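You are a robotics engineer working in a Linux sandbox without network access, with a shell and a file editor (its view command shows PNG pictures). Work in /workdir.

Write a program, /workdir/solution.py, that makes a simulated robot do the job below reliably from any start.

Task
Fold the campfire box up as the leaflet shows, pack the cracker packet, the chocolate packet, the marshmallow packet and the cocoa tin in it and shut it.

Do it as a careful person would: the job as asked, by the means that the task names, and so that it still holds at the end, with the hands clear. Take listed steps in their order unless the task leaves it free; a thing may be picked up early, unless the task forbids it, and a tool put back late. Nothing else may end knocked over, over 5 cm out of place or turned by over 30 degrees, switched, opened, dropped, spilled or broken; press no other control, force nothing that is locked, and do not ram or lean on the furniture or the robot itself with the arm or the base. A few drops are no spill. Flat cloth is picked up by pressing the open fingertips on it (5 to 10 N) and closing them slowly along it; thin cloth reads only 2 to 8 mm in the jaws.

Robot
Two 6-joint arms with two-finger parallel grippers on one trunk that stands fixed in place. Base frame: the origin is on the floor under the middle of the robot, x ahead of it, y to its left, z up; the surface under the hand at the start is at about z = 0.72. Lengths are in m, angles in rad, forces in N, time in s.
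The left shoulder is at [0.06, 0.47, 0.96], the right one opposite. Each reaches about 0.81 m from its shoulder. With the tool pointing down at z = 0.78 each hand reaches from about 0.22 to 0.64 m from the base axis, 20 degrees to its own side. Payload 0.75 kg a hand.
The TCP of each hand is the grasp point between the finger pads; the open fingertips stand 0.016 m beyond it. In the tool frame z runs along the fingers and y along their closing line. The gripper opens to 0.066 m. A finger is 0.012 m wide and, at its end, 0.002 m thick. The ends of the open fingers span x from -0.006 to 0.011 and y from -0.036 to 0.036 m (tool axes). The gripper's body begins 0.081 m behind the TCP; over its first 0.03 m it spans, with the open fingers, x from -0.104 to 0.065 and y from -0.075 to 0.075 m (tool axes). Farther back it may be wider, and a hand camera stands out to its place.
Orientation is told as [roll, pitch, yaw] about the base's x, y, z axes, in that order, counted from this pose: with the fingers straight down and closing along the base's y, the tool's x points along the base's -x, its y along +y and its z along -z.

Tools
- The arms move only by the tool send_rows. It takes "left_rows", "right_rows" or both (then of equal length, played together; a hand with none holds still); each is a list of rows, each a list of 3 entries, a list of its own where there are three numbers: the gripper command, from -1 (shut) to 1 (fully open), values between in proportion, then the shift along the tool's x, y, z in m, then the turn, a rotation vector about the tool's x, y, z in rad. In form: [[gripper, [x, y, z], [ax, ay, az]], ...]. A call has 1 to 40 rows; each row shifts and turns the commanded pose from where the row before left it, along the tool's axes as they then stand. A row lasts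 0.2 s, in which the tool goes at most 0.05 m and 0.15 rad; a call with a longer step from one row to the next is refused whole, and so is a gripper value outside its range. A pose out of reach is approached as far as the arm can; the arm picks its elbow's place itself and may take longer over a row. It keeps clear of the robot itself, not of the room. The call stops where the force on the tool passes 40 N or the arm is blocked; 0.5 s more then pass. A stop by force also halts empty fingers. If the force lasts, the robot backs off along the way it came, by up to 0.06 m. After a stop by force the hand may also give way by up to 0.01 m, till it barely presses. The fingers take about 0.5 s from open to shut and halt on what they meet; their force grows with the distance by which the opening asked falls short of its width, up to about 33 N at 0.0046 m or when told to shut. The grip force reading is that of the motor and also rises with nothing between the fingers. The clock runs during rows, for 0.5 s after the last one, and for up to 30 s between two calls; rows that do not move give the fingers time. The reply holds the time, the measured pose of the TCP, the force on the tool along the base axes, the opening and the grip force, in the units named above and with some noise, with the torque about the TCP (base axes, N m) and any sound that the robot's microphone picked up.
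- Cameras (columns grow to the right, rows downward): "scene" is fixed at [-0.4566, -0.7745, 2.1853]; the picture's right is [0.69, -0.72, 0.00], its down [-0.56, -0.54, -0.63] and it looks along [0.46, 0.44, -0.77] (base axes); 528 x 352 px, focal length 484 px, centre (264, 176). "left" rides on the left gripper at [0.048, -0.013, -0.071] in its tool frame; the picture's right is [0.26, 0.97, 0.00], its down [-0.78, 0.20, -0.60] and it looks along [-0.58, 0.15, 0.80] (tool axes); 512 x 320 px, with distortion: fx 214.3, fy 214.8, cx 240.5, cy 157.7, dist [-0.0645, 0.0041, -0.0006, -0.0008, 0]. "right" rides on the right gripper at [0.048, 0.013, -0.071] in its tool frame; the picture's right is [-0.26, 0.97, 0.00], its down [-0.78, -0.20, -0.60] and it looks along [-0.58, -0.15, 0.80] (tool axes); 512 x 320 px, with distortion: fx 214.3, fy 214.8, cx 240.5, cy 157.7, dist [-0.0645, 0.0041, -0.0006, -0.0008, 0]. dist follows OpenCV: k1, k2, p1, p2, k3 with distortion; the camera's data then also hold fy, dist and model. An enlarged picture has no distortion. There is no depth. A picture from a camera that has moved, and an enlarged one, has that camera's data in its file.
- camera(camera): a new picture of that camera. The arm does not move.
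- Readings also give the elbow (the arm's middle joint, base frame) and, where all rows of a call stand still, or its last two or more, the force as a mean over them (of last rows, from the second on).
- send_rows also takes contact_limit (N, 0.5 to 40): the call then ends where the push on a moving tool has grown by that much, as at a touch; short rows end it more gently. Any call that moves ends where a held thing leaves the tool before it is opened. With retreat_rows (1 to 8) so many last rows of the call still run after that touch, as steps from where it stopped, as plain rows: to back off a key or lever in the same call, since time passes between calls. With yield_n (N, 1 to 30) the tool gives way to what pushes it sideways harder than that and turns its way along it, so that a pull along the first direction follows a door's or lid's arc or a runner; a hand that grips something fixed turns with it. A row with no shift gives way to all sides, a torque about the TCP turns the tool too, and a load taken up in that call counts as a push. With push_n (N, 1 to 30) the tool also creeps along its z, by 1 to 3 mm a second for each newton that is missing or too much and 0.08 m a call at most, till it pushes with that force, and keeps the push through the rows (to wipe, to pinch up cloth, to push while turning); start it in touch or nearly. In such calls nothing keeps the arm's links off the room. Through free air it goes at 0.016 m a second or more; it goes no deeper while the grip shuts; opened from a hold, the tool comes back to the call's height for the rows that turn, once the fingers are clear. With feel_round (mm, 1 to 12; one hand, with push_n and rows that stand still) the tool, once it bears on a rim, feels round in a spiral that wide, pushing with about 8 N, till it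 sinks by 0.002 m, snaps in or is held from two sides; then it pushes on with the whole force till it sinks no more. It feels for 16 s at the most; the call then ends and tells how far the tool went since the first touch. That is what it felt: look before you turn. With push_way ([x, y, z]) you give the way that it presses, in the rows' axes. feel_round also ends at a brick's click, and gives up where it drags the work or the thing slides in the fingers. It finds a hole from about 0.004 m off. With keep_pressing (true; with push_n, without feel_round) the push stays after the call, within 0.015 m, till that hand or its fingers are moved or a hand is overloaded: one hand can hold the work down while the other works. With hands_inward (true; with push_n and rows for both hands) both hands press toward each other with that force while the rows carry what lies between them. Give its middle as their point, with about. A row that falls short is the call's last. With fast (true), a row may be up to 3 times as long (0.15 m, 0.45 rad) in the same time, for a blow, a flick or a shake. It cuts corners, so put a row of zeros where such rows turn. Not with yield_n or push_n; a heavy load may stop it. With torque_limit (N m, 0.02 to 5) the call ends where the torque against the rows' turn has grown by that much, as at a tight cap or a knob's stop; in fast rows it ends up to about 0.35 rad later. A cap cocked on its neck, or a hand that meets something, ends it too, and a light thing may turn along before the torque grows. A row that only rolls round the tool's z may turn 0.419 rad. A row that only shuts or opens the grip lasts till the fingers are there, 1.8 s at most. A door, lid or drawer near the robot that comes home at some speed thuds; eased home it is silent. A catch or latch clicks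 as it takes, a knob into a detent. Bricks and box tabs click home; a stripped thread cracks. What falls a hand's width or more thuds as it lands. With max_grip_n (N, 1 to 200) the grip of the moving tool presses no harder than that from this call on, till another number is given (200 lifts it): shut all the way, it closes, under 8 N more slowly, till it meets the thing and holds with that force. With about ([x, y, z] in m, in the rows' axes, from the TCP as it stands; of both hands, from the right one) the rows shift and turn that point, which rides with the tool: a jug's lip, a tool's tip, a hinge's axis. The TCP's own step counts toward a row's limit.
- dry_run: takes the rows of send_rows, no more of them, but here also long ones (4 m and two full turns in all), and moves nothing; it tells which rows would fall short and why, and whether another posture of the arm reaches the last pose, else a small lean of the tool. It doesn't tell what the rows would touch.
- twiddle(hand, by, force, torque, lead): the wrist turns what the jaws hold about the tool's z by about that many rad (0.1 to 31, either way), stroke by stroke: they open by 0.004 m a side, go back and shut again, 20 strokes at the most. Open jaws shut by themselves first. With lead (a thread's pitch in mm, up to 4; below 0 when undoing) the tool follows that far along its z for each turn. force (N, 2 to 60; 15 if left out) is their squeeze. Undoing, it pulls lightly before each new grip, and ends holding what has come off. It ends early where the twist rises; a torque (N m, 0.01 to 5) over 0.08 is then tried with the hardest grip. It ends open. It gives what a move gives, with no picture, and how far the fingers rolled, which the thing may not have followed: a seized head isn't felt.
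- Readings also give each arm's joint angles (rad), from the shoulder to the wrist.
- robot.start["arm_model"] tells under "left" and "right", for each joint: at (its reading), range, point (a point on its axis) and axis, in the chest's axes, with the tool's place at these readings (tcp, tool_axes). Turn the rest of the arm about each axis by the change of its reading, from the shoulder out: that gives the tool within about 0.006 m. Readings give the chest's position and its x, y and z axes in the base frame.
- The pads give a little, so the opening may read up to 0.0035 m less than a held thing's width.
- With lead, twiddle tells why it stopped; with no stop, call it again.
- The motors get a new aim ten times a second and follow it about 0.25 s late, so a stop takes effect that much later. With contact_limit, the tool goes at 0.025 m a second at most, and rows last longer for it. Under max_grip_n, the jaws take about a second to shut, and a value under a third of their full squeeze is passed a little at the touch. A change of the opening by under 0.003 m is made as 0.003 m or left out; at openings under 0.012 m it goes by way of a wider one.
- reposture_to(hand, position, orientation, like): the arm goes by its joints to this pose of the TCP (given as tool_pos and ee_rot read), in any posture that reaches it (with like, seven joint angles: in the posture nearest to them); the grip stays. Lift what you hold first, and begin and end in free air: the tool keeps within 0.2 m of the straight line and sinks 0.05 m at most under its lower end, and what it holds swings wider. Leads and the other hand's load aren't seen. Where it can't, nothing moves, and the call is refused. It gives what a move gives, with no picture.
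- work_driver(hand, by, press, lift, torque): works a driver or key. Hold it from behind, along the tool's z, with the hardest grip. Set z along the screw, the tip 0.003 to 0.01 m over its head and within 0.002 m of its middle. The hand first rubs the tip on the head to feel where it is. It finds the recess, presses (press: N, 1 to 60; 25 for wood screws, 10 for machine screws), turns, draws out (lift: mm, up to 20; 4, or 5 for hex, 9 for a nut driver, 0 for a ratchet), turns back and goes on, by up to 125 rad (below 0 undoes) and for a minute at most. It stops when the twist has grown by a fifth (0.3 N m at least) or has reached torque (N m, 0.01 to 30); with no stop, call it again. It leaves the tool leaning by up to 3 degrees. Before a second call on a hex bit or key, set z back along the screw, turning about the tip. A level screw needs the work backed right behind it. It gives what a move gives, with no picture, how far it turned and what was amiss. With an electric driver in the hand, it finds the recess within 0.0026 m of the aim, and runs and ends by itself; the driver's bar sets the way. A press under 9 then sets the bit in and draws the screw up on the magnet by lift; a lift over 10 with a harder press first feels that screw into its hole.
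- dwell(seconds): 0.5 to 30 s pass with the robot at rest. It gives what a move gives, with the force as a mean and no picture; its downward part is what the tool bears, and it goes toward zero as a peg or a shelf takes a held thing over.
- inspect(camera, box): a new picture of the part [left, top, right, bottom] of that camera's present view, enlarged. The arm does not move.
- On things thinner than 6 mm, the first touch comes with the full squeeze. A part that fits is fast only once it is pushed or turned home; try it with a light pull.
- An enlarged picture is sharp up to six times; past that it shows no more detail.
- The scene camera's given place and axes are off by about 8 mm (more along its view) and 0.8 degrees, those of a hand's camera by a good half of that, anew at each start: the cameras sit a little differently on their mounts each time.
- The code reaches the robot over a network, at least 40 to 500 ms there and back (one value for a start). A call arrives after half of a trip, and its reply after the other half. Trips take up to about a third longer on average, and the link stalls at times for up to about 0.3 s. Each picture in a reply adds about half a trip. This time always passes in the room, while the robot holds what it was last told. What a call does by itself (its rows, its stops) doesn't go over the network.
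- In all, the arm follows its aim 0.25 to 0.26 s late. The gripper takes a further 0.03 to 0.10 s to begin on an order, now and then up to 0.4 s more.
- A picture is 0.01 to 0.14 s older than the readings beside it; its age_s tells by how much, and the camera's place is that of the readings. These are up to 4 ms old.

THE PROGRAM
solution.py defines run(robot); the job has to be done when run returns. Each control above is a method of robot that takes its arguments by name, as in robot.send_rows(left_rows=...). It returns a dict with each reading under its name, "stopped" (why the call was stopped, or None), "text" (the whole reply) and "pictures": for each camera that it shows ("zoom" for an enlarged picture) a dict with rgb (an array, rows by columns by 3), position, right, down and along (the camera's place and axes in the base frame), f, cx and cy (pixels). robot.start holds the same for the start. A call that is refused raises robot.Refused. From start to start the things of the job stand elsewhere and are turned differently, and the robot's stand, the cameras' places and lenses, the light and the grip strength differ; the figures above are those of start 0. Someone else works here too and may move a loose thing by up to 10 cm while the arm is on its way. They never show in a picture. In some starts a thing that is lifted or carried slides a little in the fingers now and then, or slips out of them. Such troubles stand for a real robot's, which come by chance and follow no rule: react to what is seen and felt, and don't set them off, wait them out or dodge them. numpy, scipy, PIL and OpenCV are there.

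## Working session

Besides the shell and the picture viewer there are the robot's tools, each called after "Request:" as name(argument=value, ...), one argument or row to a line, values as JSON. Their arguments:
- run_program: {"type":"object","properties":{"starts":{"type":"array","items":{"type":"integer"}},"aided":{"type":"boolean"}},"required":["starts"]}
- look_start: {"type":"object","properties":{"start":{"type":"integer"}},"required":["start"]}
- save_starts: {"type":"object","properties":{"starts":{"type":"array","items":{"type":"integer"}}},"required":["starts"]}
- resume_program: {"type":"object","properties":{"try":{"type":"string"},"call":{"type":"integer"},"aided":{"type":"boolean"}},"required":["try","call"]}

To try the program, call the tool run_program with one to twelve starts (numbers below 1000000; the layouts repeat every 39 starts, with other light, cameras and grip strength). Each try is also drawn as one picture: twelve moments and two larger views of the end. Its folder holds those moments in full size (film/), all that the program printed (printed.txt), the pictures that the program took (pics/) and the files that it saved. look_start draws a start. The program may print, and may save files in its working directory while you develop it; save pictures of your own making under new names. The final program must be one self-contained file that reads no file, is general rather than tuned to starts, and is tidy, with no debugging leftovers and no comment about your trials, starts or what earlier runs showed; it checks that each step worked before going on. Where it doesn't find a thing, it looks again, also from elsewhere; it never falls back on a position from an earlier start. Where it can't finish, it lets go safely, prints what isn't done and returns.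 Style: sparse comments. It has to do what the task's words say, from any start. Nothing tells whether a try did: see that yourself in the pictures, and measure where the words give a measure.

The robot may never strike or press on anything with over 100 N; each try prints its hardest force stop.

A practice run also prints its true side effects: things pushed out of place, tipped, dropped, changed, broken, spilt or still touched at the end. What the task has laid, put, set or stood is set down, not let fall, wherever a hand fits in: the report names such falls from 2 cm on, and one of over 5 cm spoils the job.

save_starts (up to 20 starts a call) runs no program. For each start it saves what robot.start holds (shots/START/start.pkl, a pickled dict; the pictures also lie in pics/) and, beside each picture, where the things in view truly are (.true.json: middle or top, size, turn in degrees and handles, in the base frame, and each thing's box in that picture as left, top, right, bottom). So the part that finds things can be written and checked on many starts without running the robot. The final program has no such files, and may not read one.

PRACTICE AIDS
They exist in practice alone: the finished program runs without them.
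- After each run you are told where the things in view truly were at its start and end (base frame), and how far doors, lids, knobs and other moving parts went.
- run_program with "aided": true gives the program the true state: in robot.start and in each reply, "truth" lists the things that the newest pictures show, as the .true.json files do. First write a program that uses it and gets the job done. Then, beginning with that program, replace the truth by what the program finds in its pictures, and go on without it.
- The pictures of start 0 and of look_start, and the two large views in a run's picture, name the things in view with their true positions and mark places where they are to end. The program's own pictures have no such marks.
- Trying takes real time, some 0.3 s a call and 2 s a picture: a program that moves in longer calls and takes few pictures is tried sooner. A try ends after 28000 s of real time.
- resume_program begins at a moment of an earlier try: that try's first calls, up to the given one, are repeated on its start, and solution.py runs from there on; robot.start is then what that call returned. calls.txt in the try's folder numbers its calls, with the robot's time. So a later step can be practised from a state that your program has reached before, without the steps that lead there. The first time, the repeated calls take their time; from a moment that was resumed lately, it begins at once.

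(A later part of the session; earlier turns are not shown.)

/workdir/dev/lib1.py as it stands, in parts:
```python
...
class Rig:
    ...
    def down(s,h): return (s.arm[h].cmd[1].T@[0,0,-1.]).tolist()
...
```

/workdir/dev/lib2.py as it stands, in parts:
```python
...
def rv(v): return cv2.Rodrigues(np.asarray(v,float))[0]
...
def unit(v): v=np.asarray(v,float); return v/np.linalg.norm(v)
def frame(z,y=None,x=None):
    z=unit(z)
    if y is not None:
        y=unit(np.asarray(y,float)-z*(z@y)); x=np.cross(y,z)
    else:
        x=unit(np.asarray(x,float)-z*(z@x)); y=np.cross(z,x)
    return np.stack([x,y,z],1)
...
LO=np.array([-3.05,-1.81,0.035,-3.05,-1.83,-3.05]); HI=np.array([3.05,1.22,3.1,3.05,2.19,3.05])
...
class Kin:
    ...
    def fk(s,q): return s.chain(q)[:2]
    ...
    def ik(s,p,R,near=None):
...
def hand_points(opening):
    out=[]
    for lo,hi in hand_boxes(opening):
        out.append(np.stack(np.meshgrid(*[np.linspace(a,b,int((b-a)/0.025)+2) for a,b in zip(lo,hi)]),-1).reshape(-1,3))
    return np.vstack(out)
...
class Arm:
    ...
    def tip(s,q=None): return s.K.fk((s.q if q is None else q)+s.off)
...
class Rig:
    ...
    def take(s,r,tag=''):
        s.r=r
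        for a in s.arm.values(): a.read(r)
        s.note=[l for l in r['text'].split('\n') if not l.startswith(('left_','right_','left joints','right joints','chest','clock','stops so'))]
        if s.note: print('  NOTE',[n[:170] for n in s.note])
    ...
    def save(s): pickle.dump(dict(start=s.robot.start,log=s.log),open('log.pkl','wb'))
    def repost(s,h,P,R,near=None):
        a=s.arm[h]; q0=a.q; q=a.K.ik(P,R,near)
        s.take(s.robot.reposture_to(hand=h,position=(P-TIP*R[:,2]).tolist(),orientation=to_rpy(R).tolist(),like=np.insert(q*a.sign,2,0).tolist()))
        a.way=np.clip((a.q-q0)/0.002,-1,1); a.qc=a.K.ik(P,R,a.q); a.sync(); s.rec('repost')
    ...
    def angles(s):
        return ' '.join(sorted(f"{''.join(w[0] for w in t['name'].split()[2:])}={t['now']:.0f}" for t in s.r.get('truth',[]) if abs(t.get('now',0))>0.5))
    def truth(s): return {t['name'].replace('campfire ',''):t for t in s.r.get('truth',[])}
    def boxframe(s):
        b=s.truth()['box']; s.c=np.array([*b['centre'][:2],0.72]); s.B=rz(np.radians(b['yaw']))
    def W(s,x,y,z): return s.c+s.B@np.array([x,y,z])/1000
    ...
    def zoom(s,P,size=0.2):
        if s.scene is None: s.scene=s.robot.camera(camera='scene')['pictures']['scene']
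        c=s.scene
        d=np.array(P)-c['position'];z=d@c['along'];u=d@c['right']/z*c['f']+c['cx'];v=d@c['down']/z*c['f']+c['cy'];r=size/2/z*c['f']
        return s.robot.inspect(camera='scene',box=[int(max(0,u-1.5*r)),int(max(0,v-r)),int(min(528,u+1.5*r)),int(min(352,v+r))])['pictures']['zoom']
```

Request:
run_program(
  starts=[2,41],
  aided=true,
)

```text
start 2: the program crashed; ended at 2 s after 1 calls; force stops 0; side effects: none; picture: runs/026_start2/film.png
truly, at the start (base frame, m): campfire box middle [0.41, -0.009, 0.721], turned -7.0 degrees; cracker packet middle [0.58, -0.298, 0.734], turned 128.0 degrees; campfire box inside top [0.411, -0.008, 0.723], turned -7.0 degrees; chocolate packet middle [0.45, -0.364, 0.729], turned -122.0 degrees; marshmallow packet middle [0.596, 0.399, 0.734], turned -98.0 degrees; cocoa tin middle [0.402, 0.413, 0.734], turned 51.0 degrees; campfire box lid flap middle [0.448, 0.309, 0.721], turned to 0.0 degrees (shut 90.0, open 0.0); campfire box lid middle [0.436, 0.207, 0.721], turned to 0.0 degrees (shut 90.0, open 0.0); campfire box left lid wing middle [0.331, 0.223, 0.721], turned to 0.0 degrees (shut 90.0, open 0.0); campfire box left front ear middle [0.282, -0.107, 0.721], turned to -0.0 degrees (shut 90.0, open 0.0); campfire box right lid wing middle [0.542, 0.198, 0.721], turned to 0.0 degrees (shut 90.0, open 0.0); campfire box wall top middle [0.394, -0.149, 0.721], turned to -0.0 degrees (shut 90.0, open 0.0); campfire box front wall middle [0.398, -0.12, 0.721], turned to -0.0 degrees (shut 90.0, open 0.0); campfire box inner wall middle [0.391, -0.176, 0.721], turned to -0.0 degrees (shut 90.0, open 0.0); campfire box back wall middle [0.423, 0.102, 0.721], turned to -0.0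 degrees (shut 90.0, open 0.0); campfire box left side middle [0.295, 0.004, 0.721], turned to 0.0 degrees (shut 90.0, open 0.0)
truly, at the end (base frame, m): campfire box middle [0.41, -0.009, 0.721], turned -7.0 degrees; cracker packet middle [0.58, -0.298, 0.734], turned 128.0 degrees; campfire box inside top [0.411, -0.008, 0.723], turned -7.0 degrees; chocolate packet middle [0.45, -0.364, 0.729], turned -122.0 degrees; marshmallow packet middle [0.596, 0.399, 0.734], turned -98.0 degrees; cocoa tin middle [0.402, 0.413, 0.734], turned 51.0 degrees; campfire box right side middle [0.526, -0.023, 0.721], turned to 0.0 degrees (shut 90.0, open 0.0); campfire box right front ear middle [0.513, -0.135, 0.721], turned to -0.0 degrees (shut 90.0, open 0.0); campfire box front wall middle [0.398, -0.12, 0.721], turned to -0.0 degrees (shut 90.0, open 0.0); campfire box wall top middle [0.394, -0.149, 0.721], turned to -0.0 degrees (shut 90.0, open 0.0); campfire box right back ear middle [0.539, 0.088, 0.721], turned to 0.0 degrees (shut 90.0, open 0.0); campfire box inner wall middle [0.391, -0.176, 0.721], turned to -0.0 degrees (shut 90.0, open 0.0); campfire box back wall middle [0.423, 0.102, 0.721], turned to -0.0 degrees (shut 90.0, open 0.0); leaflet middle [0.75, 0.006, 0.853], turned -81.0 degrees; campfire box lid flap middle [0.448, 0.309, 0.721], turned to 0.0 degrees (shut 90.0, open 0.0); campfire box lid middle [0.436, 0.207, 0.721], turned to 0.0 degrees (shut 90.0, open 0.0)
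truly, parts that move: campfire box lid flap turns from 90 (shut) to 0 (open) degrees: 0 at the start, 0 to 0 on the way, 0 at the end; campfire box lid turns from 90 (shut) to 0 (open) degrees: 0 at the start, 0 to 0 on the way, 0 at the end; campfire box left lid wing turns from 90 (shut) to 0 (open) degrees: 0 at the start, 0 to 0 on the way, 0 at the end; campfire box left front ear turns from 90 (shut) to 0 (open) degrees: -0 at the start, -0 to -0 on the way, -0 at the end; campfire box right lid wing turns from 90 (shut) to 0 (open) degrees: 0 at the start, 0 to 0 on the way, 0 at the end; campfire box wall top turns from 90 (shut) to 0 (open) degrees: -0 at the start, -0 to -0 on the way, -0 at the end; campfire box front wall turns from 90 (shut) to 0 (open) degrees: -0 at the start, -0 to -0 on the way, -0 at the end; campfire box inner wall turns from 90 (shut) to 0 (open) degrees: -0 at the start, -0 to -0 on the way, -0 at the end
Traceback (most recent call last):
  File "solution.py", line 19, in run
    go(pose(62,15,-10,about='B'),v=0.02); go(pose(62,-3,-10,about='B'),v=0.005); show('touchB'); zb=tips()[1][1]
    ~~^^^^^^^^^^^^^^^^^^^^^^^^^^^^^^^^^^
  File "solution.py", line 17, in <lambda>
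    go=lambda *p,**k:g.go(**{h:list(p)},**k)
                     ~~~~^^^^^^^^^^^^^^^^^^^
  File "/workdir/dev/lib2.py", line 135, in go
    return s.play({h:s.arm[h].line(p,v,w) for h,p in pts.items()},**opt)
           ~~~~~~^^^^^^^^^^^^^^^^^^^^^^^^^^^^^^^^^^^^^^^^^^^^^^^^^^^^^^^
  File "/workdir/dev/lib2.py", line 126, in play
    s.check(paths,min(n,i+40)-i)
    ~~~~~~~^^^^^^^^^^^^^^^^^^^^^
  File "/workdir/dev/lib2.py", line 117, in check
    if (qc<LO).any() or (qc>HI).any(): raise RuntimeError(f'{h} joint limit {qc.round(2)}')
                                       ^^^^^^^^^^^^^^^^^^^^^^^^^^^^^^^^^^^^^^^^^^^^^^^^^^^^
RuntimeError: right joint limit [ 0.6   1.23  0.49  0.38  1.32 -0.89]

start 41: the program crashed; ended at 28 s after 16 calls; force stops 1, the hardest at 40 N; side effects: campfire is still touched; picture: runs/026_start41/film.png
truly, at the start (base frame, m): campfire box middle [0.41, -0.009, 0.721], turned -7.0 degrees; cracker packet middle [0.58, -0.298, 0.734], turned 128.0 degrees; campfire box inside top [0.411, -0.008, 0.723], turned -7.0 degrees; chocolate packet middle [0.45, -0.364, 0.729], turned -122.0 degrees; marshmallow packet middle [0.596, 0.399, 0.734], turned -98.0 degrees; cocoa tin middle [0.402, 0.413, 0.734], turned 51.0 degrees; campfire box inner wall middle [0.391, -0.176, 0.721], turned to -0.0 degrees (shut 90.0, open 0.0); campfire box wall top middle [0.394, -0.149, 0.721], turned to -0.0 degrees (shut 90.0, open 0.0); campfire box front wall middle [0.398, -0.12, 0.721], turned to -0.0 degrees (shut 90.0, open 0.0); campfire box left lid wing middle [0.331, 0.223, 0.721], turned to 0.0 degrees (shut 90.0, open 0.0); campfire box lid middle [0.436, 0.207, 0.721], turned to 0.0 degrees (shut 90.0, open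 0.0); campfire box back wall middle [0.423, 0.102, 0.721], turned to -0.0 degrees (shut 90.0, open 0.0); campfire box left back ear middle [0.308, 0.115, 0.721], turned to 0.0 degrees (shut 90.0, open 0.0); campfire box left front ear middle [0.282, -0.107, 0.721], turned to -0.0 degrees (shut 90.0, open 0.0); campfire box right front ear middle [0.513, -0.135, 0.721], turned to -0.0 degrees (shut 90.0, open 0.0); campfire box lid flap middle [0.448, 0.309, 0.721], turned to 0.0 degrees (shut 90.0, open 0.0)
truly, at the end (base frame, m): campfire box middle [0.411, -0.013, 0.722], turned -7.0 degrees; cracker packet middle [0.58, -0.298, 0.734], turned 128.0 degrees; campfire box inside top [0.411, -0.012, 0.723], turned -7.0 degrees; chocolate packet middle [0.45, -0.364, 0.729], turned -122.0 degrees; marshmallow packet middle [0.596, 0.399, 0.734], turned -98.0 degrees; cocoa tin middle [0.402, 0.413, 0.734], turned 51.0 degrees; campfire box left side middle [0.296, 0.0, 0.727], turned to 12.5 degrees (shut 90.0, open 0.0); campfire box left back ear middle [0.309, 0.11, 0.727], turned to 0.0 degrees (shut 90.0, open 0.0); campfire box back wall middle [0.424, 0.098, 0.722], turned to 0.0 degrees (shut 90.0, open 0.0); campfire box left front ear middle [0.283, -0.112, 0.727], turned to 0.0 degrees (shut 90.0, open 0.0); campfire box front wall middle [0.398, -0.124, 0.722], turned to 0.1 degrees (shut 90.0, open 0.0); campfire box left lid wing middle [0.331, 0.219, 0.722], turned to 0.0 degrees (shut 90.0, open 0.0); campfire box wall top middle [0.395, -0.153, 0.722], turned to 0.0 degrees (shut 90.0, open 0.0); campfire box lid middle [0.436, 0.203, 0.722], turned to -0.0 degrees (shut 90.0, open 0.0); campfire box right side middle [0.527, -0.027, 0.722],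 turned to 0.0 degrees (shut 90.0, open 0.0); campfire box inner wall middle [0.392, -0.18, 0.722], turned to -0.0 degrees (shut 90.0, open 0.0)
truly, parts that move: campfire box inner wall turns from 90 (shut) to 0 (open) degrees: -0 at the start, -0 to -0 on the way, -0 at the end; campfire box wall top turns from 90 (shut) to 0 (open) degrees: -0 at the start, -0 to -0 on the way, 0 at the end; campfire box front wall turns from 90 (shut) to 0 (open) degrees: -0 at the start, -0 to 0.1 on the way, 0.1 at the end; campfire box left lid wing turns from 90 (shut) to 0 (open) degrees: 0 at the start, 0 to 0 on the way, 0 at the end; campfire box lid turns from 90 (shut) to 0 (open) degrees: 0 at the start, 0 to 0 on the way, -0 at the end; campfire box back wall turns from 90 (shut) to 0 (open) degrees: -0 at the start, -0 to -0 on the way, 0 at the end; campfire box left back ear turns from 90 (shut) to 0 (open) degrees: 0 at the start, 0 to 0 on the way, 0 at the end; campfire box left front ear turns from 90 (shut) to 0 (open) degrees: -0 at the start, -0 to -0 on the way, 0 at the end
Traceback (most recent call last):
  File "solution.py", line 31, in run
    go(pose(ua,za,p,A.open*1000),w=0.04); show(f'roll{p}')
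    ~~^^^^^^^^^^^^^^^^^^^^^^^^^^^^^^^^^^
  File "solution.py", line 17, in <lambda>
    go=lambda *p,**k:g.go(**{h:list(p)},**k)
                     ~~~~^^^^^^^^^^^^^^^^^^^
  File "/workdir/dev/lib2.py", line 135, in go
    return s.play({h:s.arm[h].line(p,v,w) for h,p in pts.items()},**opt)
           ~~~~~~^^^^^^^^^^^^^^^^^^^^^^^^^^^^^^^^^^^^^^^^^^^^^^^^^^^^^^^
  File "/workdir/dev/lib2.py", line 131, in play
    s.save(); raise RuntimeError('stopped')
              ^^^^^^^^^^^^^^^^^^^^^^^^^^^^^
RuntimeError: stopped
```

```bash
cd /workdir; cat runs/026_start2/out.txt runs/026_start41/out.txt
```

```text
   A [-2.  12.7] B [63.   1.3] psi -10.0 T [ 0.18  0.57 -0.11]
4 touchB l[-122.0 30.4 7.0] e[-1.0 0.4 4.3] F[-8 13 15] o66.0  box[0 0 1] -7 0
   A [-11.6  13. ] B [53.5  1.6] psi -9.9 T [-0.01  0.05 -0.07]
7 push l[-112.5 29.8 7.3] e[-3.5 -0.2 -0.2] F[-6 9 6] o66.0  box[0 0 1] -7 0
   A [-11.   4.] B [54.6  7. ] psi 2.7 T [ 0.25 -0.13  0.02]
9 touchA l[-113.3 29.7 5.5] e[1.6 -0.3 3.5] F[-6 8 10] o65.6  box[1 -1 1] -7 0
psi* -1.822890355666423
   A [-9.5  3.6] B [55.   1.4] psi -1.9 T [-0.03  0.54  0.13]
12 press l[-114.2 29.9 2.5] e[0.7 -0.1 -0.4] F[6 -7 22] o64.6  box[2 -2 2] -7 0
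   A [-4.   3.5] B [52.8  1.5] psi -2.0 T [-0.04 -0.67  0.16]
18 close l[-115.9 30.2 2.5] e[-0.9 0.2 -0.4] F[1 -1 26] o56.8  box[-3 -2 1] -7 0
   A [-3.8  3.6] B [52.5  7.8] psi 4.2 T [-0.05 -0.9   0.2 ]
20 roll5 l[-115.9 30.0 5.7] e[-0.1 -0.0 -0.7] F[-3 3 23] o56.4 ls=7 box[-3 -2 1] -7 0
   A [-4.   4.1] B [51.7 12.8] psi 8.8 T [ 0.03 -1.01  0.15]
21 roll10 l[-115.3 30.2 8.5] e[-0.1 0.2 -0.4] F[-7 6 25] o56.3 ls=12 box[-3 -2 1] -7 0
   A [-3.9  4.3] B [50.4 17.3] psi 13.5 T [ 0.07 -0.95  0.16]
22 roll15 l[-114.8 29.8 10.8] e[-0.1 -0.2 -0.4] F[-7 6 26] o55.8 ls=18 box[-3 -2 1] -7 0
   A [-4.3  4.5] B [48.4 21.8] psi 18.1 T [ 0.17 -0.89  0.16]
24 roll20 l[-113.6 29.8 13.1] e[0.1 -0.2 -0.4] F[-9 8 29] o55.4 ls=23 box[-3 -2 1] -7 0
   A [-4.1  4.9] B [46.7 26.1] psi 22.7 T [ 0.2  -0.8   0.08]
25 roll25 l[-112.8 29.6 15.5] e[-0.2 -0.4 -0.2] F[-12 10 31] o55.1 ls=28 box[-3 -2 1] -7 0
   A [-4.3  5.1] B [44.1 30.4] psi 27.5 T [ 0.25 -0.75  0.02]
27 roll30 l[-111.4 29.7 17.8] e[-0.1 -0.3 0.0] F[-13 10 33] o54.6 ls=34 box[-3 -2 1] -7 0
  NOTE ['stopped in row 3 (left hand): the force on the tool passed its limit at 40 N (the readings are from after the stop); the commanded pose is now the measured one']
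```

```bash
cd /workdir
ls runs/026_start41/pics runs/026_start41/film; cat runs/026_start41/calls.txt; tail -3 runs/026_start41/out.txt
```

```text
runs/026_start41/film:
00_0s.png
01_0s.png
02_7s.png
03_7s.png
04_12s.png
05_12s.png
06_18s.png
07_18s.png
08_24s.png
09_24s.png
10_28s.png
11_28s.png

runs/026_start41/pics:
000_left.json
000_left.png
000_right.json
000_right.png
000_scene.json
000_scene.png
012_zoom.json
012_zoom.png
1 1.7 s reposture_to
2 3.1 s send_rows
3 4.5 s send_rows
4 6.7 s send_rows
5 8.9 s send_rows
6 9.9 s send_rows
7 12.2 s send_rows
8 18.3 s send_rows
9 18.4 s inspect
10 19.6 s send_rows
11 20.8 s send_rows
12 22.5 s send_rows
13 23.7 s send_rows
14 25.4 s send_rows
15 26.6 s send_rows
16 27.9 s send_rows
   A [-4.3  5.1] B [44.1 30.4] psi 27.5 T [ 0.25 -0.75  0.02]
27 roll30 l[-111.4 29.7 17.8] e[-0.1 -0.3 0.0] F[-13 10 33] o54.6 ls=34 box[-3 -2 1] -7 0
  NOTE ['stopped in row 3 (left hand): the force on the tool passed its limit at 40 N (the readings are from after the stop); the commanded pose is now the measured one']
```

View /workdir/runs/026_start41/film.png

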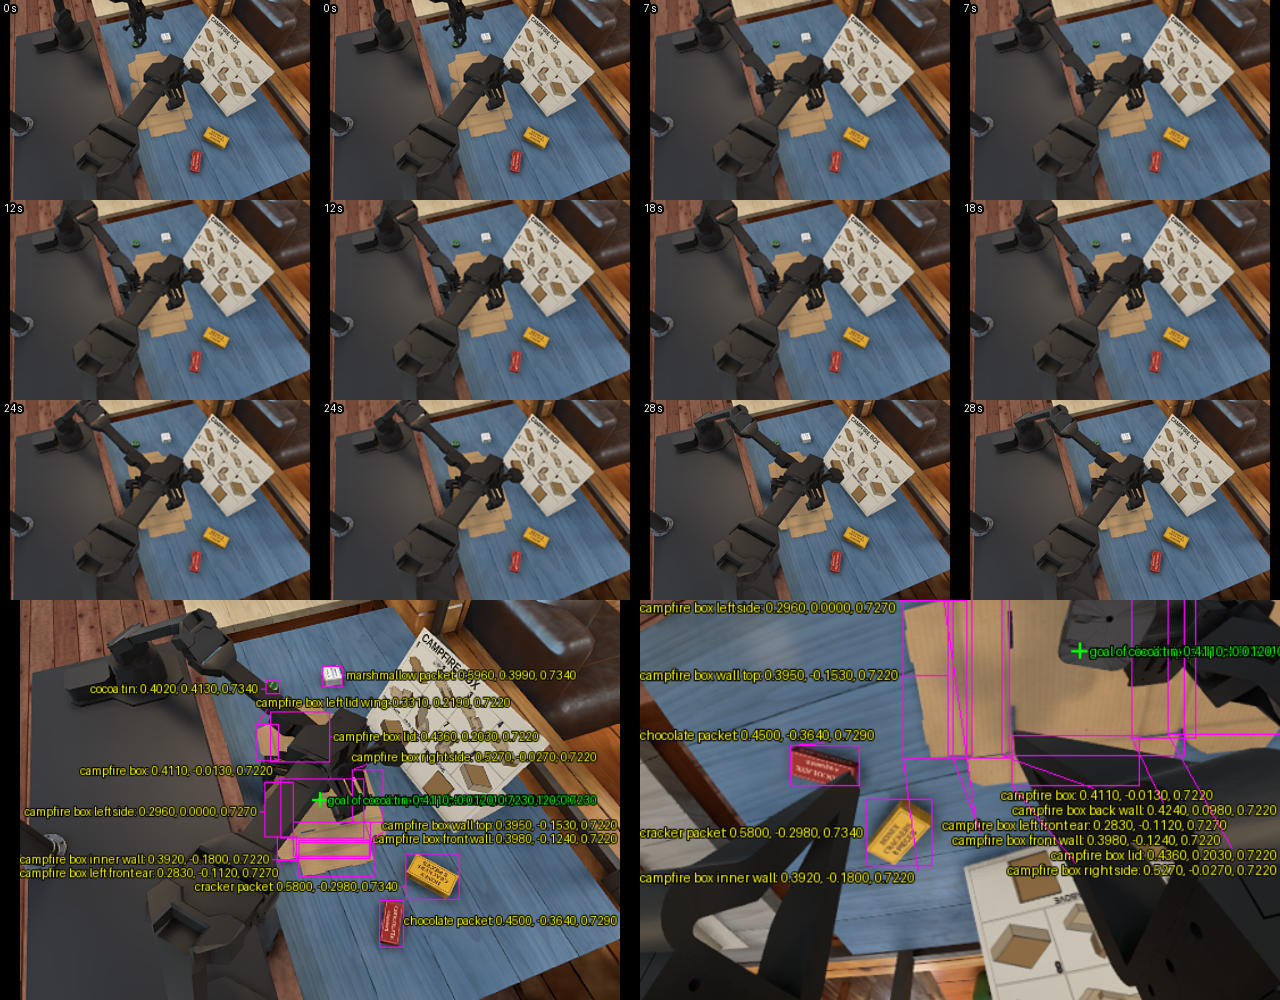

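```bash
cd /workdir; cat > solution.py <<'E'
import sys,os; sys.path.insert(0,'/workdir/dev')
from lib2 import *
def run(robot):
    try: job(robot)
    except RuntimeError as e: print('ERR',e)
def job(robot):
    var=int(os.getcwd().split('start')[-1])//39
    g=Rig(robot); g.boxframe(); W=g.W; B=g.B
    if var==0: h='right'; n=np.array([1.,0,0]); hinge=np.array([91.5,-40,0]); R0_=B@frame([0,0.5,-1],x=[0,-1,0])
    else: h='left'; n=np.array([-1.,0,0]); hinge=np.array([-91.5,30,0]); R0_=B@frame([0,-0.1,-1],x=[0,1,0])
    k='left' if h=='right' else 'right'
    g.repost(k,np.array([0.3,0.42 if k=='left' else -0.42,0.9]),frame([0,0,-1],x=[-1,0,0]))
    A=g.arm[h]; N=B@n; ax=np.cross(N,UP); H=W(*hinge)
    def pose(u,z,psi,D=66,about='A'):
        Q=rv(ax*np.radians(psi)); e=Q@N
        return H+(N*u+UP*z)/1000+e*D/2000*(1 if about=='A' else -1),Q@R0_
    def tips():
        p,R=A.tip(); e=R[:,1]*np.sign(R[:,1]@N); f=lambda q:np.array([(q-H)@N,(q-H)[2]])*1000
        return f(p-e*A.open/2),f(p+e*A.open/2),np.degrees(np.arctan2(e[2],e@N))
    def show(tag):
        a,b,psi=tips(); t=g.truth().get('box')
        print('%.0f'%g.r['clock'],tag,'A',a.round(1),'psi %.1f o%.1f'%(psi,A.open*1000),'F',(B.T@A.F).round(),g.angles(),(B.T@(t['centre']-g.c)*1000).round() if t else '')
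    go=lambda *p,**k:g.go(**{h:list(p)},**k)
    g.repost(h,*pose(62,80,-8,about='B'))
    go(pose(62,15,-8,about='B'),v=0.02); go(pose(62,-3,-8,about='B'),v=0.005); show('touchB'); zb=tips()[1][1]
    go(pose(62,zb+2,-8,about='B'),pose(50,zb+0.5,-8,about='B'),v=0.003); show('push')
    ub=tips()[1][0]+3
    go(pose(ub,zb+2,-8,about='B'),pose(ub-66,zb+8,3),pose(ub-66,zb-1,3),v=0.004); show('touchA'); za=tips()[0][1]
    psi=np.degrees((zb-za)/66)+0.5; print('psi*',psi)
    go(pose(ub-66,za+3,psi),pose(ub-66,za,psi),v=0.004)
    go((*pose(ub-66,za,psi),None,-UP*28)); show('press')
    go((None,None,-1),opt=dict(max_grip_n=13)); show('close')
    ua=tips()[0][0]
    if A.open<0.04: return
    def roll(ps,F):
        for p in ps:
            go((*pose(ua,za,p,A.open*1000),None,-UP*F(p)),w=0.06); show(f'roll{p}')
    def release(p0,p1):
        D=A.open*1000; n=int((66-D)/6)+1
        go(*[(*pose(ua,za,p0,d),d/33-1,-UP*18) for d in np.linspace(D,66,n+1)[1:]]); show('open')
        go(*[pose(ua,za,p) for p in np.linspace(p0,p1,6)[1:]],w=0.1); show('back')
    def close(p,end):
        D=A.open*1000
        for d in np.arange(D-12,end-1,-12):
            go(*[(*pose(ua,za,p,e),e/33-1) for e in (d+8,d+4,d)]); show('cl')
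            if A.open*1000>d+2.5: break
        go((*pose(ua,za,p,A.open*1000),-1)); show('shut')
    roll((10,20,30,40,48),lambda p:26-p*0.25); release(48,2); g.zoom(H,0.25)
    close(2,6); roll((12,22,32,42,48),lambda p:22-p*0.2); release(48,2); g.zoom(H,0.25)
    for top in (15,25,35):
        close(2,6); roll(range(5,top+1,10),lambda p:18); g.zoom(H,0.25); release(top,2)
    robot.camera(camera=h)
    go((None,None,1,[0,0,0])); p,R=A.tip(); go((p-R[:,2]*0.08,R)); show('away')
    robot.camera(camera=h)
    for t in (5,25,30): g.take(robot.dwell(seconds=t)); show('dwell')
    g.save()
E
```

```text
(no output)
```

Request:
run_program(
  starts=[2,41],
  aided=true,
)

```text
start 2: the program ran to its end; ended at 20 s after 9 calls; force stops 0; side effects: campfire right side is still touched; picture: runs/027_start2/film.png
truly, at the start (base frame, m): campfire box middle [0.41, -0.009, 0.721], turned -7.0 degrees; cracker packet middle [0.58, -0.298, 0.734], turned 128.0 degrees; campfire box inside top [0.411, -0.008, 0.723], turned -7.0 degrees; chocolate packet middle [0.45, -0.364, 0.729], turned -122.0 degrees; marshmallow packet middle [0.596, 0.399, 0.734], turned -98.0 degrees; cocoa tin middle [0.402, 0.413, 0.734], turned 51.0 degrees; campfire box lid flap middle [0.448, 0.309, 0.721], turned to 0.0 degrees (shut 90.0, open 0.0); campfire box lid middle [0.436, 0.207, 0.721], turned to 0.0 degrees (shut 90.0, open 0.0); campfire box left lid wing middle [0.331, 0.223, 0.721], turned to 0.0 degrees (shut 90.0, open 0.0); campfire box left front ear middle [0.282, -0.107, 0.721], turned to -0.0 degrees (shut 90.0, open 0.0); campfire box right lid wing middle [0.542, 0.198, 0.721], turned to 0.0 degrees (shut 90.0, open 0.0); campfire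 box wall top middle [0.394, -0.149, 0.721], turned to -0.0 degrees (shut 90.0, open 0.0); campfire box front wall middle [0.398, -0.12, 0.721], turned to -0.0 degrees (shut 90.0, open 0.0); campfire box inner wall middle [0.391, -0.176, 0.721], turned to -0.0 degrees (shut 90.0, open 0.0); campfire box back wall middle [0.423, 0.102, 0.721], turned to -0.0 degrees (shut 90.0, open 0.0); campfire box left side middle [0.295, 0.004, 0.721], turned to 0.0 degrees (shut 90.0, open 0.0)
truly, at the end (base frame, m): campfire box middle [0.41, -0.01, 0.722], turned -8.0 degrees; cracker packet middle [0.58, -0.298, 0.734], turned 128.0 degrees; campfire box inside top [0.41, -0.008, 0.723], turned -8.0 degrees; chocolate packet middle [0.45, -0.364, 0.729], turned -122.0 degrees; marshmallow packet middle [0.596, 0.399, 0.734], turned -98.0 degrees; cocoa tin middle [0.402, 0.413, 0.734], turned 51.0 degrees; campfire box right front ear middle [0.51, -0.137, 0.722], turned to 0.0 degrees (shut 90.0, open 0.0); campfire box right side middle [0.525, -0.026, 0.721], turned to -0.0 degrees (shut 90.0, open 0.0); campfire box front wall middle [0.395, -0.121, 0.722], turned to 0.0 degrees (shut 90.0, open 0.0); campfire box wall top middle [0.391, -0.149, 0.722], turned to 0.0 degrees (shut 90.0, open 0.0); campfire box right back ear middle [0.54, 0.085, 0.722], turned to 0.0 degrees (shut 90.0, open 0.0); campfire box inner wall middle [0.387, -0.176, 0.722], turned to 0.0 degrees (shut 90.0, open 0.0); campfire box back wall middle [0.425, 0.101, 0.722], turned to -0.0 degrees (shut 90.0, open 0.0); leaflet middle [0.75, 0.006, 0.853], turned -81.0 degrees; campfire box left side middle [0.294, 0.006, 0.722], turned to 0.0 degrees (shut 90.0, open 0.0); campfire box lid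 flap middle [0.453, 0.308, 0.722], turned to 0.0 degrees (shut 90.0, open 0.0)
truly, parts that move: campfire box lid flap turns from 90 (shut) to 0 (open) degrees: 0 at the start, 0 to 0 on the way, 0 at the end; campfire box lid turns from 90 (shut) to 0 (open) degrees: 0 at the start, 0 to 0 on the way, 0 at the end; campfire box left lid wing turns from 90 (shut) to 0 (open) degrees: 0 at the start, 0 to 0 on the way, 0 at the end; campfire box left front ear turns from 90 (shut) to 0 (open) degrees: -0 at the start, -0 to -0 on the way, 0 at the end; campfire box right lid wing turns from 90 (shut) to 0 (open) degrees: 0 at the start, 0 to 0 on the way, 0 at the end; campfire box wall top turns from 90 (shut) to 0 (open) degrees: -0 at the start, -0 to -0 on the way, 0 at the end; campfire box front wall turns from 90 (shut) to 0 (open) degrees: -0 at the start, -0 to -0 on the way, 0 at the end; campfire box inner wall turns from 90 (shut) to 0 (open) degrees: -0 at the start, -0 to -0 on the way, 0 at the end

start 41: the program ran to its end; ended at 25 s after 12 calls; force stops 0; side effects: campfire is still touched; picture: runs/027_start41/film.png
truly, at the start (base frame, m): campfire box middle [0.41, -0.009, 0.721], turned -7.0 degrees; cracker packet middle [0.58, -0.298, 0.734], turned 128.0 degrees; campfire box inside top [0.411, -0.008, 0.723], turned -7.0 degrees; chocolate packet middle [0.45, -0.364, 0.729], turned -122.0 degrees; marshmallow packet middle [0.596, 0.399, 0.734], turned -98.0 degrees; cocoa tin middle [0.402, 0.413, 0.734], turned 51.0 degrees; campfire box inner wall middle [0.391, -0.176, 0.721], turned to -0.0 degrees (shut 90.0, open 0.0); campfire box wall top middle [0.394, -0.149, 0.721], turned to -0.0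 degrees (shut 90.0, open 0.0); campfire box front wall middle [0.398, -0.12, 0.721], turned to -0.0 degrees (shut 90.0, open 0.0); campfire box left lid wing middle [0.331, 0.223, 0.721], turned to 0.0 degrees (shut 90.0, open 0.0); campfire box lid middle [0.436, 0.207, 0.721], turned to 0.0 degrees (shut 90.0, open 0.0); campfire box back wall middle [0.423, 0.102, 0.721], turned to -0.0 degrees (shut 90.0, open 0.0); campfire box left back ear middle [0.308, 0.115, 0.721], turned to 0.0 degrees (shut 90.0, open 0.0); campfire box left front ear middle [0.282, -0.107, 0.721], turned to -0.0 degrees (shut 90.0, open 0.0); campfire box right front ear middle [0.513, -0.135, 0.721], turned to -0.0 degrees (shut 90.0, open 0.0); campfire box lid flap middle [0.448, 0.309, 0.721], turned to 0.0 degrees (shut 90.0, open 0.0)
truly, at the end (base frame, m): campfire box middle [0.402, -0.007, 0.721], turned -7.0 degrees; cracker packet middle [0.58, -0.298, 0.734], turned 128.0 degrees; campfire box inside top [0.402, -0.005, 0.723], turned -7.0 degrees; chocolate packet middle [0.45, -0.364, 0.729], turned -122.0 degrees; marshmallow packet middle [0.596, 0.399, 0.734], turned -98.0 degrees; cocoa tin middle [0.402, 0.413, 0.734], turned 51.0 degrees; campfire box left side middle [0.286, 0.008, 0.725], turned to 6.9 degrees (shut 90.0, open 0.0); campfire box left back ear middle [0.301, 0.118, 0.725], turned to 0.0 degrees (shut 90.0, open 0.0); campfire box back wall middle [0.416, 0.104, 0.721], turned to 0.0 degrees (shut 90.0, open 0.0); campfire box left front ear middle [0.272, -0.104, 0.725], turned to 0.0 degrees (shut 90.0, open 0.0); campfire box front wall middle [0.388, -0.118, 0.722], turned to 0.1 degrees (shut 90.0, open 0.0); campfire box left lid wing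 middle [0.325, 0.226, 0.722], turned to 0.0 degrees (shut 90.0, open 0.0); campfire box wall top middle [0.384, -0.146, 0.722], turned to -0.0 degrees (shut 90.0, open 0.0); campfire box lid middle [0.43, 0.21, 0.721], turned to -0.0 degrees (shut 90.0, open 0.0); campfire box right side middle [0.518, -0.022, 0.722], turned to 0.0 degrees (shut 90.0, open 0.0); campfire box inner wall middle [0.381, -0.174, 0.722], turned to -0.0 degrees (shut 90.0, open 0.0)
truly, parts that move: campfire box inner wall turns from 90 (shut) to 0 (open) degrees: -0 at the start, -0 to -0 on the way, -0 at the end; campfire box wall top turns from 90 (shut) to 0 (open) degrees: -0 at the start, -0 to -0 on the way, -0 at the end; campfire box front wall turns from 90 (shut) to 0 (open) degrees: -0 at the start, -0 to 0.1 on the way, 0.1 at the end; campfire box left lid wing turns from 90 (shut) to 0 (open) degrees: 0 at the start, 0 to 0 on the way, 0 at the end; campfire box lid turns from 90 (shut) to 0 (open) degrees: 0 at the start, 0 to 0 on the way, -0 at the end; campfire box back wall turns from 90 (shut) to 0 (open) degrees: -0 at the start, -0 to -0 on the way, 0 at the end; campfire box left back ear turns from 90 (shut) to 0 (open) degrees: 0 at the start, 0 to 0 on the way, 0 at the end; campfire box left front ear turns from 90 (shut) to 0 (open) degrees: -0 at the start, -0 to -0 on the way, 0 at the end
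```

```bash
cd /workdir; cat runs/027_start2/out.txt runs/027_start41/out.txt
```

```text
7 touchB A [-1.  12.7] psi -7.9 o65.1 F [-12. -10.  10.]  [0. 0. 1.]
9 push A [-12.8  13.5] psi -8.0 o66.0 F [13. 10. -5.]  [0. 0. 1.]
11 touchA A [-10.    4.9] psi 3.0 o66.0 F [-6. -6.  5.]  [1. 0. 2.]
psi* -0.5315963058333439
14 press A [-10.5   4.2] psi 1.0 o66.0 F [-1. -0. 22.]  [2. 1. 2.]
20 close A [15.   3.9] psi 0.2 o30.7 F [11.  8. 21.]  [ 0. -1.  2.]
6 touchB A [-2.  10.6] psi -8.0 o66.0 F [-8. 15. 18.]  [0. 0. 1.]
8 push A [-11.5  10.7] psi -7.9 o66.0 F [-7.  8.  6.]  [0. 0. 1.]
11 touchA A [-10.5   3.5] psi 2.9 o65.6 F [-7.  8.  8.]  [ 1. -1.  1.]
psi* -1.3283679809000868
14 press A [-11.3   3.3] psi -1.7 o65.6 F [ 4. -6. 21.]  [ 1. -1.  1.]
19 close A [-7.6  3.4] psi -1.9 o59.5 F [ 4. -5. 23.]  [-2. -1.  1.]
21 roll10 A [-6.4  4.1] psi 9.4 o57.8 F [-7.  4. 21.] ls=13 [-2. -1.  1.]
23 roll20 A [-6.6  4.6] psi 19.1 o57.0 F [-10.   8.  22.] ls=24 [-2. -1.  1.]
25 roll30 A [1.4 5.7] psi 28.4 o21.3 F [ 1. -2. 10.] ls=7 [-8.  1.  1.]
ERR left joint limit [-0.82  1.31  0.58 -0.49  1.73  0.87]
```

```bash
cd /workdir
cat > dev/lib3.py <<'E'
from lib2 import *
def margin(A,poses):
    """Least room to the joint limits, the wrist singularity and the robot's platform over poses (P,R,opening)."""
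    m=1
    for P,R,o in poses:
        q=A.K.ik(P,R); X=hand_points(o)@R.T+P; low=X[X[:,2]<0.85]
        m=min(m,(q-LO).min(),(HI-q).min(),q[4]-0.25,10*(low[:,0].min()-0.16) if len(low) else 1)
    return m
def jmove(g,h,P,R,grip=None,clear=0.13):
    """Up, over by the joints, and down."""
    A=g.arm[h]; p,Q=A.tip(A.aim); pts=[]
    def top(p,Q):
        for back in (0,0.03,0.06,0.1):
            d=unit([*(A.K.S-p)[:2],0]); u=np.array([p[0],p[1],max(p[2],0.72+clear)])+d*back
            if margin(A,[(u,Q,0.066)])>0.05: break
        return u
    a,b=top(p,Q),top(P,R); qa,qb=A.K.ik(a,Q),A.K.ik(b,R); n=int(np.abs(qb-qa).max()/0.07)+2
    pts=[(a,Q)]+[(*A.K.fk(qa+(qb-qa)*k/n),grip) for k in range(1,n+1)]+[(P,R)]
    g.go(**{h:pts},v=0.04,w=0.13)
class Lever:
    def __init__(s,g,h,hinge,n,L):
        s.g=g; s.h=h; s.A=A=g.arm[h]; s.N=N=g.B@np.array([*n,0.]); s.ax=np.cross(N,UP); s.H=g.W(*hinge,0); s.L=L; best=None
        for lean in (0,0.15,-0.15,0.3,-0.3,0.45,-0.45,0.6,-0.6):
            for sg in (1,-1):
                s.R0=frame(s.ax*lean-UP,x=s.ax*sg)
                m=margin(A,[(*s.pose(L-60,3,p),0.066) for p in (-8,0,12,25,37,50)]); sc=min(m,0.12)-0.05*abs(lean)-0.005*abs(A.K.ik(*s.pose(L-60,3,0))[5])
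                if best is None or sc>best[0]: best=(sc,m,lean,s.R0)
        s.R0=best[3]; print('lean',best[2],'margin %.2f'%best[1])
    def pose(s,u,z,psi,D=66,about='A'):
        Q=rv(s.ax*np.radians(psi))
        return s.H+(s.N*u+UP*z)/1000+Q@s.N*D/2000*(1 if about=='A' else -1),Q@s.R0
    def tips(s):
        A=s.A; p,R=A.tip(); e=R[:,1]*np.sign(R[:,1]@s.N); f=lambda q:np.array([(q-s.H)@s.N,(q-s.H)[2]])*1000
        return f(p-e*A.open/2),f(p+e*A.open/2),np.degrees(np.arctan2(e[2],e@s.N))
    def torque(s):
        A=s.A; return (A.T-np.cross(TIP*A.tip()[1][:,2],A.F))@s.ax
    def show(s,tag):
        g=s.g; A=s.A; a,b,psi=s.tips(); t=g.truth().get('box')
        print('%.0f'%g.r['clock'],tag,'A %.1f %.1f Bz %.1f psi %.1f o%.1f S%.0f'%(*a,b[1],psi,A.open*1000,g.r[s.h+'_finger_force']),'F %.0f %.0f %.0f T %.2f'%(A.F@s.N,A.F@s.ax,A.F[2],s.torque()),g.angles(),'b %.0f'%((t['centre']-g.c)@s.N*1000) if t else '')
    def go(s,*p,**k): s.g.go(**{s.h:list(p)},**k)
E
cat > solution.py <<'E'
import sys,os; sys.path.insert(0,'/workdir/dev')
from lib3 import *
def run(robot):
    try: job(robot)
    except RuntimeError as e: print('ERR',e)
def fold(g,h,hinge,n,L,S,tops):
    g.boxframe(); V=Lever(g,h,hinge,n,L); go,pose,show,tips,A=V.go,V.pose,V.show,V.tips,V.A
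    ua=L-61
    jmove(g,h,*pose(ua,25,-6),1)
    go(pose(ua,5,-6),v=0.005); show('touch'); zb=tips()[1][1]
    ub=ua+66; psi=-6
    go((*pose(ub,zb,psi,about='B'),None,-UP*30)); show('press')
    while V.torque()>-0.35 and psi<8:
        psi+=1.2 if V.torque()>0.3 else 0.7
        go(pose(ub,zb,psi,about='B')); show('lev')
    za=zb-66*np.sin(np.radians(psi))
    go((None,None,-1),opt=dict(max_grip_n=13)); show('close')
    ua=tips()[0][0]
    def roll(ps,F,X=0,opt={}):
        for p in ps:
            go((*pose(ua,za,p,A.open*1000),None,-UP*F(p)-V.N*X),w=0.06,opt=opt); show(f'roll{p}')
    def release(p0,p1):
        D=A.open*1000; n=int((66-D)/6)+1
        go(*[(*pose(ua,za,p0,d),d/33-1,-UP*18) for d in np.linspace(D,66,n+1)[1:]],*[pose(ua,za,p) for p in np.linspace(p0,p1,6)[1:]],w=0.1); show('back')
    def close(p,end):
        D=A.open*1000
        for d in np.arange(D-12,end-1,-12):
            go(*[(*pose(ua,za,p,e),e/33-1) for e in (d+8,d+4,d)])
            if A.open*1000>d+2.5: break
        go((*pose(ua,za,p,A.open*1000),-1)); show('shut')
    if A.open*1000>L-6:
        roll([8],lambda p:28,4); roll((22,35,48),lambda p:27-p*0.15,5,dict(max_grip_n=S)); release(48,2)
        if tops:
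            close(2,6); roll((18,33,48),lambda p:24-p*0.1,3); release(48,2)
        for top in tops:
            close(2,6); roll([top],lambda p:18); release(top,2)
        g.zoom(V.H,0.3); g.robot.camera(camera=h)
    go((None,None,1,[0,0,0])); p,R=A.tip(); go((p+UP*0.07,R)); show('away')
def job(robot):
    var=int(os.getcwd().split('start')[-1])//39
    g=Rig(robot); home=lambda k:jmove(g,k,np.array([0.36,0.33 if k=='left' else -0.33,0.9]),frame([0,0,-1],x=[-1,0,0]))
    g.boxframe(); home('right')
    fold(g,'left',(-91.5,30),(-1,0),50,[20,28][var%2],[15,25,35])
    for t in (5,30): g.take(robot.dwell(seconds=t)); print(g.angles())
    fold(g,'left',(87,232),(1,0),42,[20,28][var%2],[25])
    home('left')
    fold(g,'right',(91.5,-40),(1,0),50,[20,28][var%2],[25])
    g.save()
E
```

```text
(no output)
```

Request:
run_program(
  starts=[2,41],
  aided=true,
)

```text
start 2: the program ran to its end; ended at 43 s after 21 calls; force stops 1, the hardest at 40 N; side effects: campfire is still touched; picture: runs/028_start2/film.png
truly, at the start (base frame, m): campfire box middle [0.41, -0.009, 0.721], turned -7.0 degrees; cracker packet middle [0.58, -0.298, 0.734], turned 128.0 degrees; campfire box inside top [0.411, -0.008, 0.723], turned -7.0 degrees; chocolate packet middle [0.45, -0.364, 0.729], turned -122.0 degrees; marshmallow packet middle [0.596, 0.399, 0.734], turned -98.0 degrees; cocoa tin middle [0.402, 0.413, 0.734], turned 51.0 degrees; campfire box lid flap middle [0.448, 0.309, 0.721], turned to 0.0 degrees (shut 90.0, open 0.0); campfire box lid middle [0.436, 0.207, 0.721], turned to 0.0 degrees (shut 90.0, open 0.0); campfire box left lid wing middle [0.331, 0.223, 0.721], turned to 0.0 degrees (shut 90.0, open 0.0); campfire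 box left front ear middle [0.282, -0.107, 0.721], turned to -0.0 degrees (shut 90.0, open 0.0); campfire box right lid wing middle [0.542, 0.198, 0.721], turned to 0.0 degrees (shut 90.0, open 0.0); campfire box wall top middle [0.394, -0.149, 0.721], turned to -0.0 degrees (shut 90.0, open 0.0); campfire box front wall middle [0.398, -0.12, 0.721], turned to -0.0 degrees (shut 90.0, open 0.0); campfire box inner wall middle [0.391, -0.176, 0.721], turned to -0.0 degrees (shut 90.0, open 0.0); campfire box back wall middle [0.423, 0.102, 0.721], turned to -0.0 degrees (shut 90.0, open 0.0); campfire box left side middle [0.295, 0.004, 0.721], turned to 0.0 degrees (shut 90.0, open 0.0)
truly, at the end (base frame, m): campfire box middle [0.415, -0.012, 0.721], turned -6.0 degrees; cracker packet middle [0.58, -0.298, 0.734], turned 128.0 degrees; campfire box inside top [0.415, -0.01, 0.723], turned -6.0 degrees; chocolate packet middle [0.45, -0.364, 0.729], turned -122.0 degrees; marshmallow packet middle [0.596, 0.399, 0.734], turned -98.0 degrees; cocoa tin middle [0.402, 0.413, 0.734], turned 51.0 degrees; campfire box left side middle [0.302, 0.0, 0.734], turned to 29.1 degrees (shut 90.0, open 0.0); campfire box left back ear middle [0.314, 0.111, 0.734], turned to 0.0 degrees (shut 90.0, open 0.0); campfire box back wall middle [0.427, 0.099, 0.722], turned to 0.2 degrees (shut 90.0, open 0.0); campfire box left front ear middle [0.29, -0.112, 0.734], turned to 0.0 degrees (shut 90.0, open 0.0); campfire box left lid wing middle [0.332, 0.22, 0.722], turned to 0.2 degrees (shut 90.0, open 0.0); campfire box front wall middle [0.403, -0.123, 0.722], turned to 0.3 degrees (shut 90.0, open 0.0); campfire box lid middle [0.438, 0.205, 0.722], turned to -0.3 degrees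 (shut 90.0, open 0.0); campfire box wall top middle [0.4, -0.151, 0.722], turned to -0.0 degrees (shut 90.0, open 0.0); campfire box right side middle [0.531, -0.024, 0.722], turned to 0.0 degrees (shut 90.0, open 0.0); campfire box right back ear middle [0.542, 0.087, 0.722], turned to 0.0 degrees (shut 90.0, open 0.0)
truly, parts that move: campfire box lid flap turns from 90 (shut) to 0 (open) degrees: 0 at the start, 0 to 0 on the way, 0 at the end; campfire box lid turns from 90 (shut) to 0 (open) degrees: 0 at the start, -0.3 to 0 on the way, -0.3 at the end; campfire box left lid wing turns from 90 (shut) to 0 (open) degrees: 0 at the start, 0 to 0.2 on the way, 0.2 at the end; campfire box left front ear turns from 90 (shut) to 0 (open) degrees: -0 at the start, -0 to -0 on the way, 0 at the end; campfire box right lid wing turns from 90 (shut) to 0 (open) degrees: 0 at the start, 0 to 0 on the way, 0 at the end; campfire box wall top turns from 90 (shut) to 0 (open) degrees: -0 at the start, -0 to -0 on the way, -0 at the end; campfire box front wall turns from 90 (shut) to 0 (open) degrees: -0 at the start, -0 to 0.3 on the way, 0.3 at the end; campfire box inner wall turns from 90 (shut) to 0 (open) degrees: -0 at the start, -0 to -0 on the way, -0 at the end

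start 41: the program ran to its end; ended at 27 s after 12 calls; force stops 0; side effects: campfire left side is still touched; picture: runs/028_start41/film.png
truly, at the start (base frame, m): campfire box middle [0.41, -0.009, 0.721], turned -7.0 degrees; cracker packet middle [0.58, -0.298, 0.734], turned 128.0 degrees; campfire box inside top [0.411, -0.008, 0.723], turned -7.0 degrees; chocolate packet middle [0.45, -0.364, 0.729], turned -122.0 degrees; marshmallow packet middle [0.596, 0.399, 0.734], turned -98.0 degrees; cocoa tin middle [0.402, 0.413, 0.734], turned 51.0 degrees; campfire box inner wall middle [0.391, -0.176, 0.721], turned to -0.0 degrees (shut 90.0, open 0.0); campfire box wall top middle [0.394, -0.149, 0.721], turned to -0.0 degrees (shut 90.0, open 0.0); campfire box front wall middle [0.398, -0.12, 0.721], turned to -0.0 degrees (shut 90.0, open 0.0); campfire box left lid wing middle [0.331, 0.223, 0.721], turned to 0.0 degrees (shut 90.0, open 0.0); campfire box lid middle [0.436, 0.207, 0.721], turned to 0.0 degrees (shut 90.0, open 0.0); campfire box back wall middle [0.423, 0.102, 0.721], turned to -0.0 degrees (shut 90.0, open 0.0); campfire box left back ear middle [0.308, 0.115, 0.721], turned to 0.0 degrees (shut 90.0, open 0.0); campfire box left front ear middle [0.282, -0.107, 0.721], turned to -0.0 degrees (shut 90.0, open 0.0); campfire box right front ear middle [0.513, -0.135, 0.721], turned to -0.0 degrees (shut 90.0, open 0.0); campfire box lid flap middle [0.448, 0.309, 0.721], turned to 0.0 degrees (shut 90.0, open 0.0)
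truly, at the end (base frame, m): campfire box middle [0.414, -0.015, 0.721], turned -9.0 degrees; cracker packet middle [0.58, -0.298, 0.734], turned 128.0 degrees; campfire box inside top [0.414, -0.013, 0.723], turned -9.0 degrees; chocolate packet middle [0.45, -0.364, 0.729], turned -122.0 degrees; marshmallow packet middle [0.596, 0.399, 0.734], turned -98.0 degrees; cocoa tin middle [0.402, 0.413, 0.734], turned 51.0 degrees; campfire box left side middle [0.299, 0.003, 0.721], turned to -0.0 degrees (shut 90.0, open 0.0); campfire box left back ear middle [0.316, 0.113, 0.722], turned to 0.3 degrees (shut 90.0, open 0.0); campfire box back wall middle [0.431, 0.096, 0.722], turned to 0.0 degrees (shut 90.0, open 0.0); campfire box left front ear middle [0.282, -0.108, 0.722], turned to 0.3 degrees (shut 90.0, open 0.0); campfire box front wall middle [0.397, -0.125, 0.722], turned to 0.4 degrees (shut 90.0, open 0.0); campfire box left lid wing middle [0.342, 0.22, 0.722], turned to 0.0 degrees (shut 90.0, open 0.0); campfire box lid middle [0.447, 0.201, 0.722], turned to -0.0 degrees (shut 90.0, open 0.0); campfire box wall top middle [0.393, -0.153, 0.722], turned to 0.0 degrees (shut 90.0, open 0.0); campfire box right side middle [0.529, -0.032, 0.722], turned to 0.0 degrees (shut 90.0, open 0.0); campfire box right back ear middle [0.546, 0.077, 0.722], turned to 0.0 degrees (shut 90.0, open 0.0)
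truly, parts that move: campfire box inner wall turns from 90 (shut) to 0 (open) degrees: -0 at the start, -0 to -0 on the way, -0 at the end; campfire box wall top turns from 90 (shut) to 0 (open) degrees: -0 at the start, -0 to -0 on the way, 0 at the end; campfire box front wall turns from 90 (shut) to 0 (open) degrees: -0 at the start, -0 to 0.4 on the way, 0.4 at the end; campfire box left lid wing turns from 90 (shut) to 0 (open) degrees: 0 at the start, 0 to 0 on the way, 0 at the end; campfire box lid turns from 90 (shut) to 0 (open) degrees: 0 at the start, 0 to 0 on the way, -0 at the end; campfire box back wall turns from 90 (shut) to 0 (open) degrees: -0 at the start, -0 to -0 on the way, 0 at the end; campfire box left back ear turns from 90 (shut) to 0 (open) degrees: 0 at the start, 0 to 0.3 on the way, 0.3 at the end; campfire box left front ear turns from 90 (shut) to 0 (open) degrees: -0 at the start, -0 to 0.3 on the way, 0.3 at the end
```

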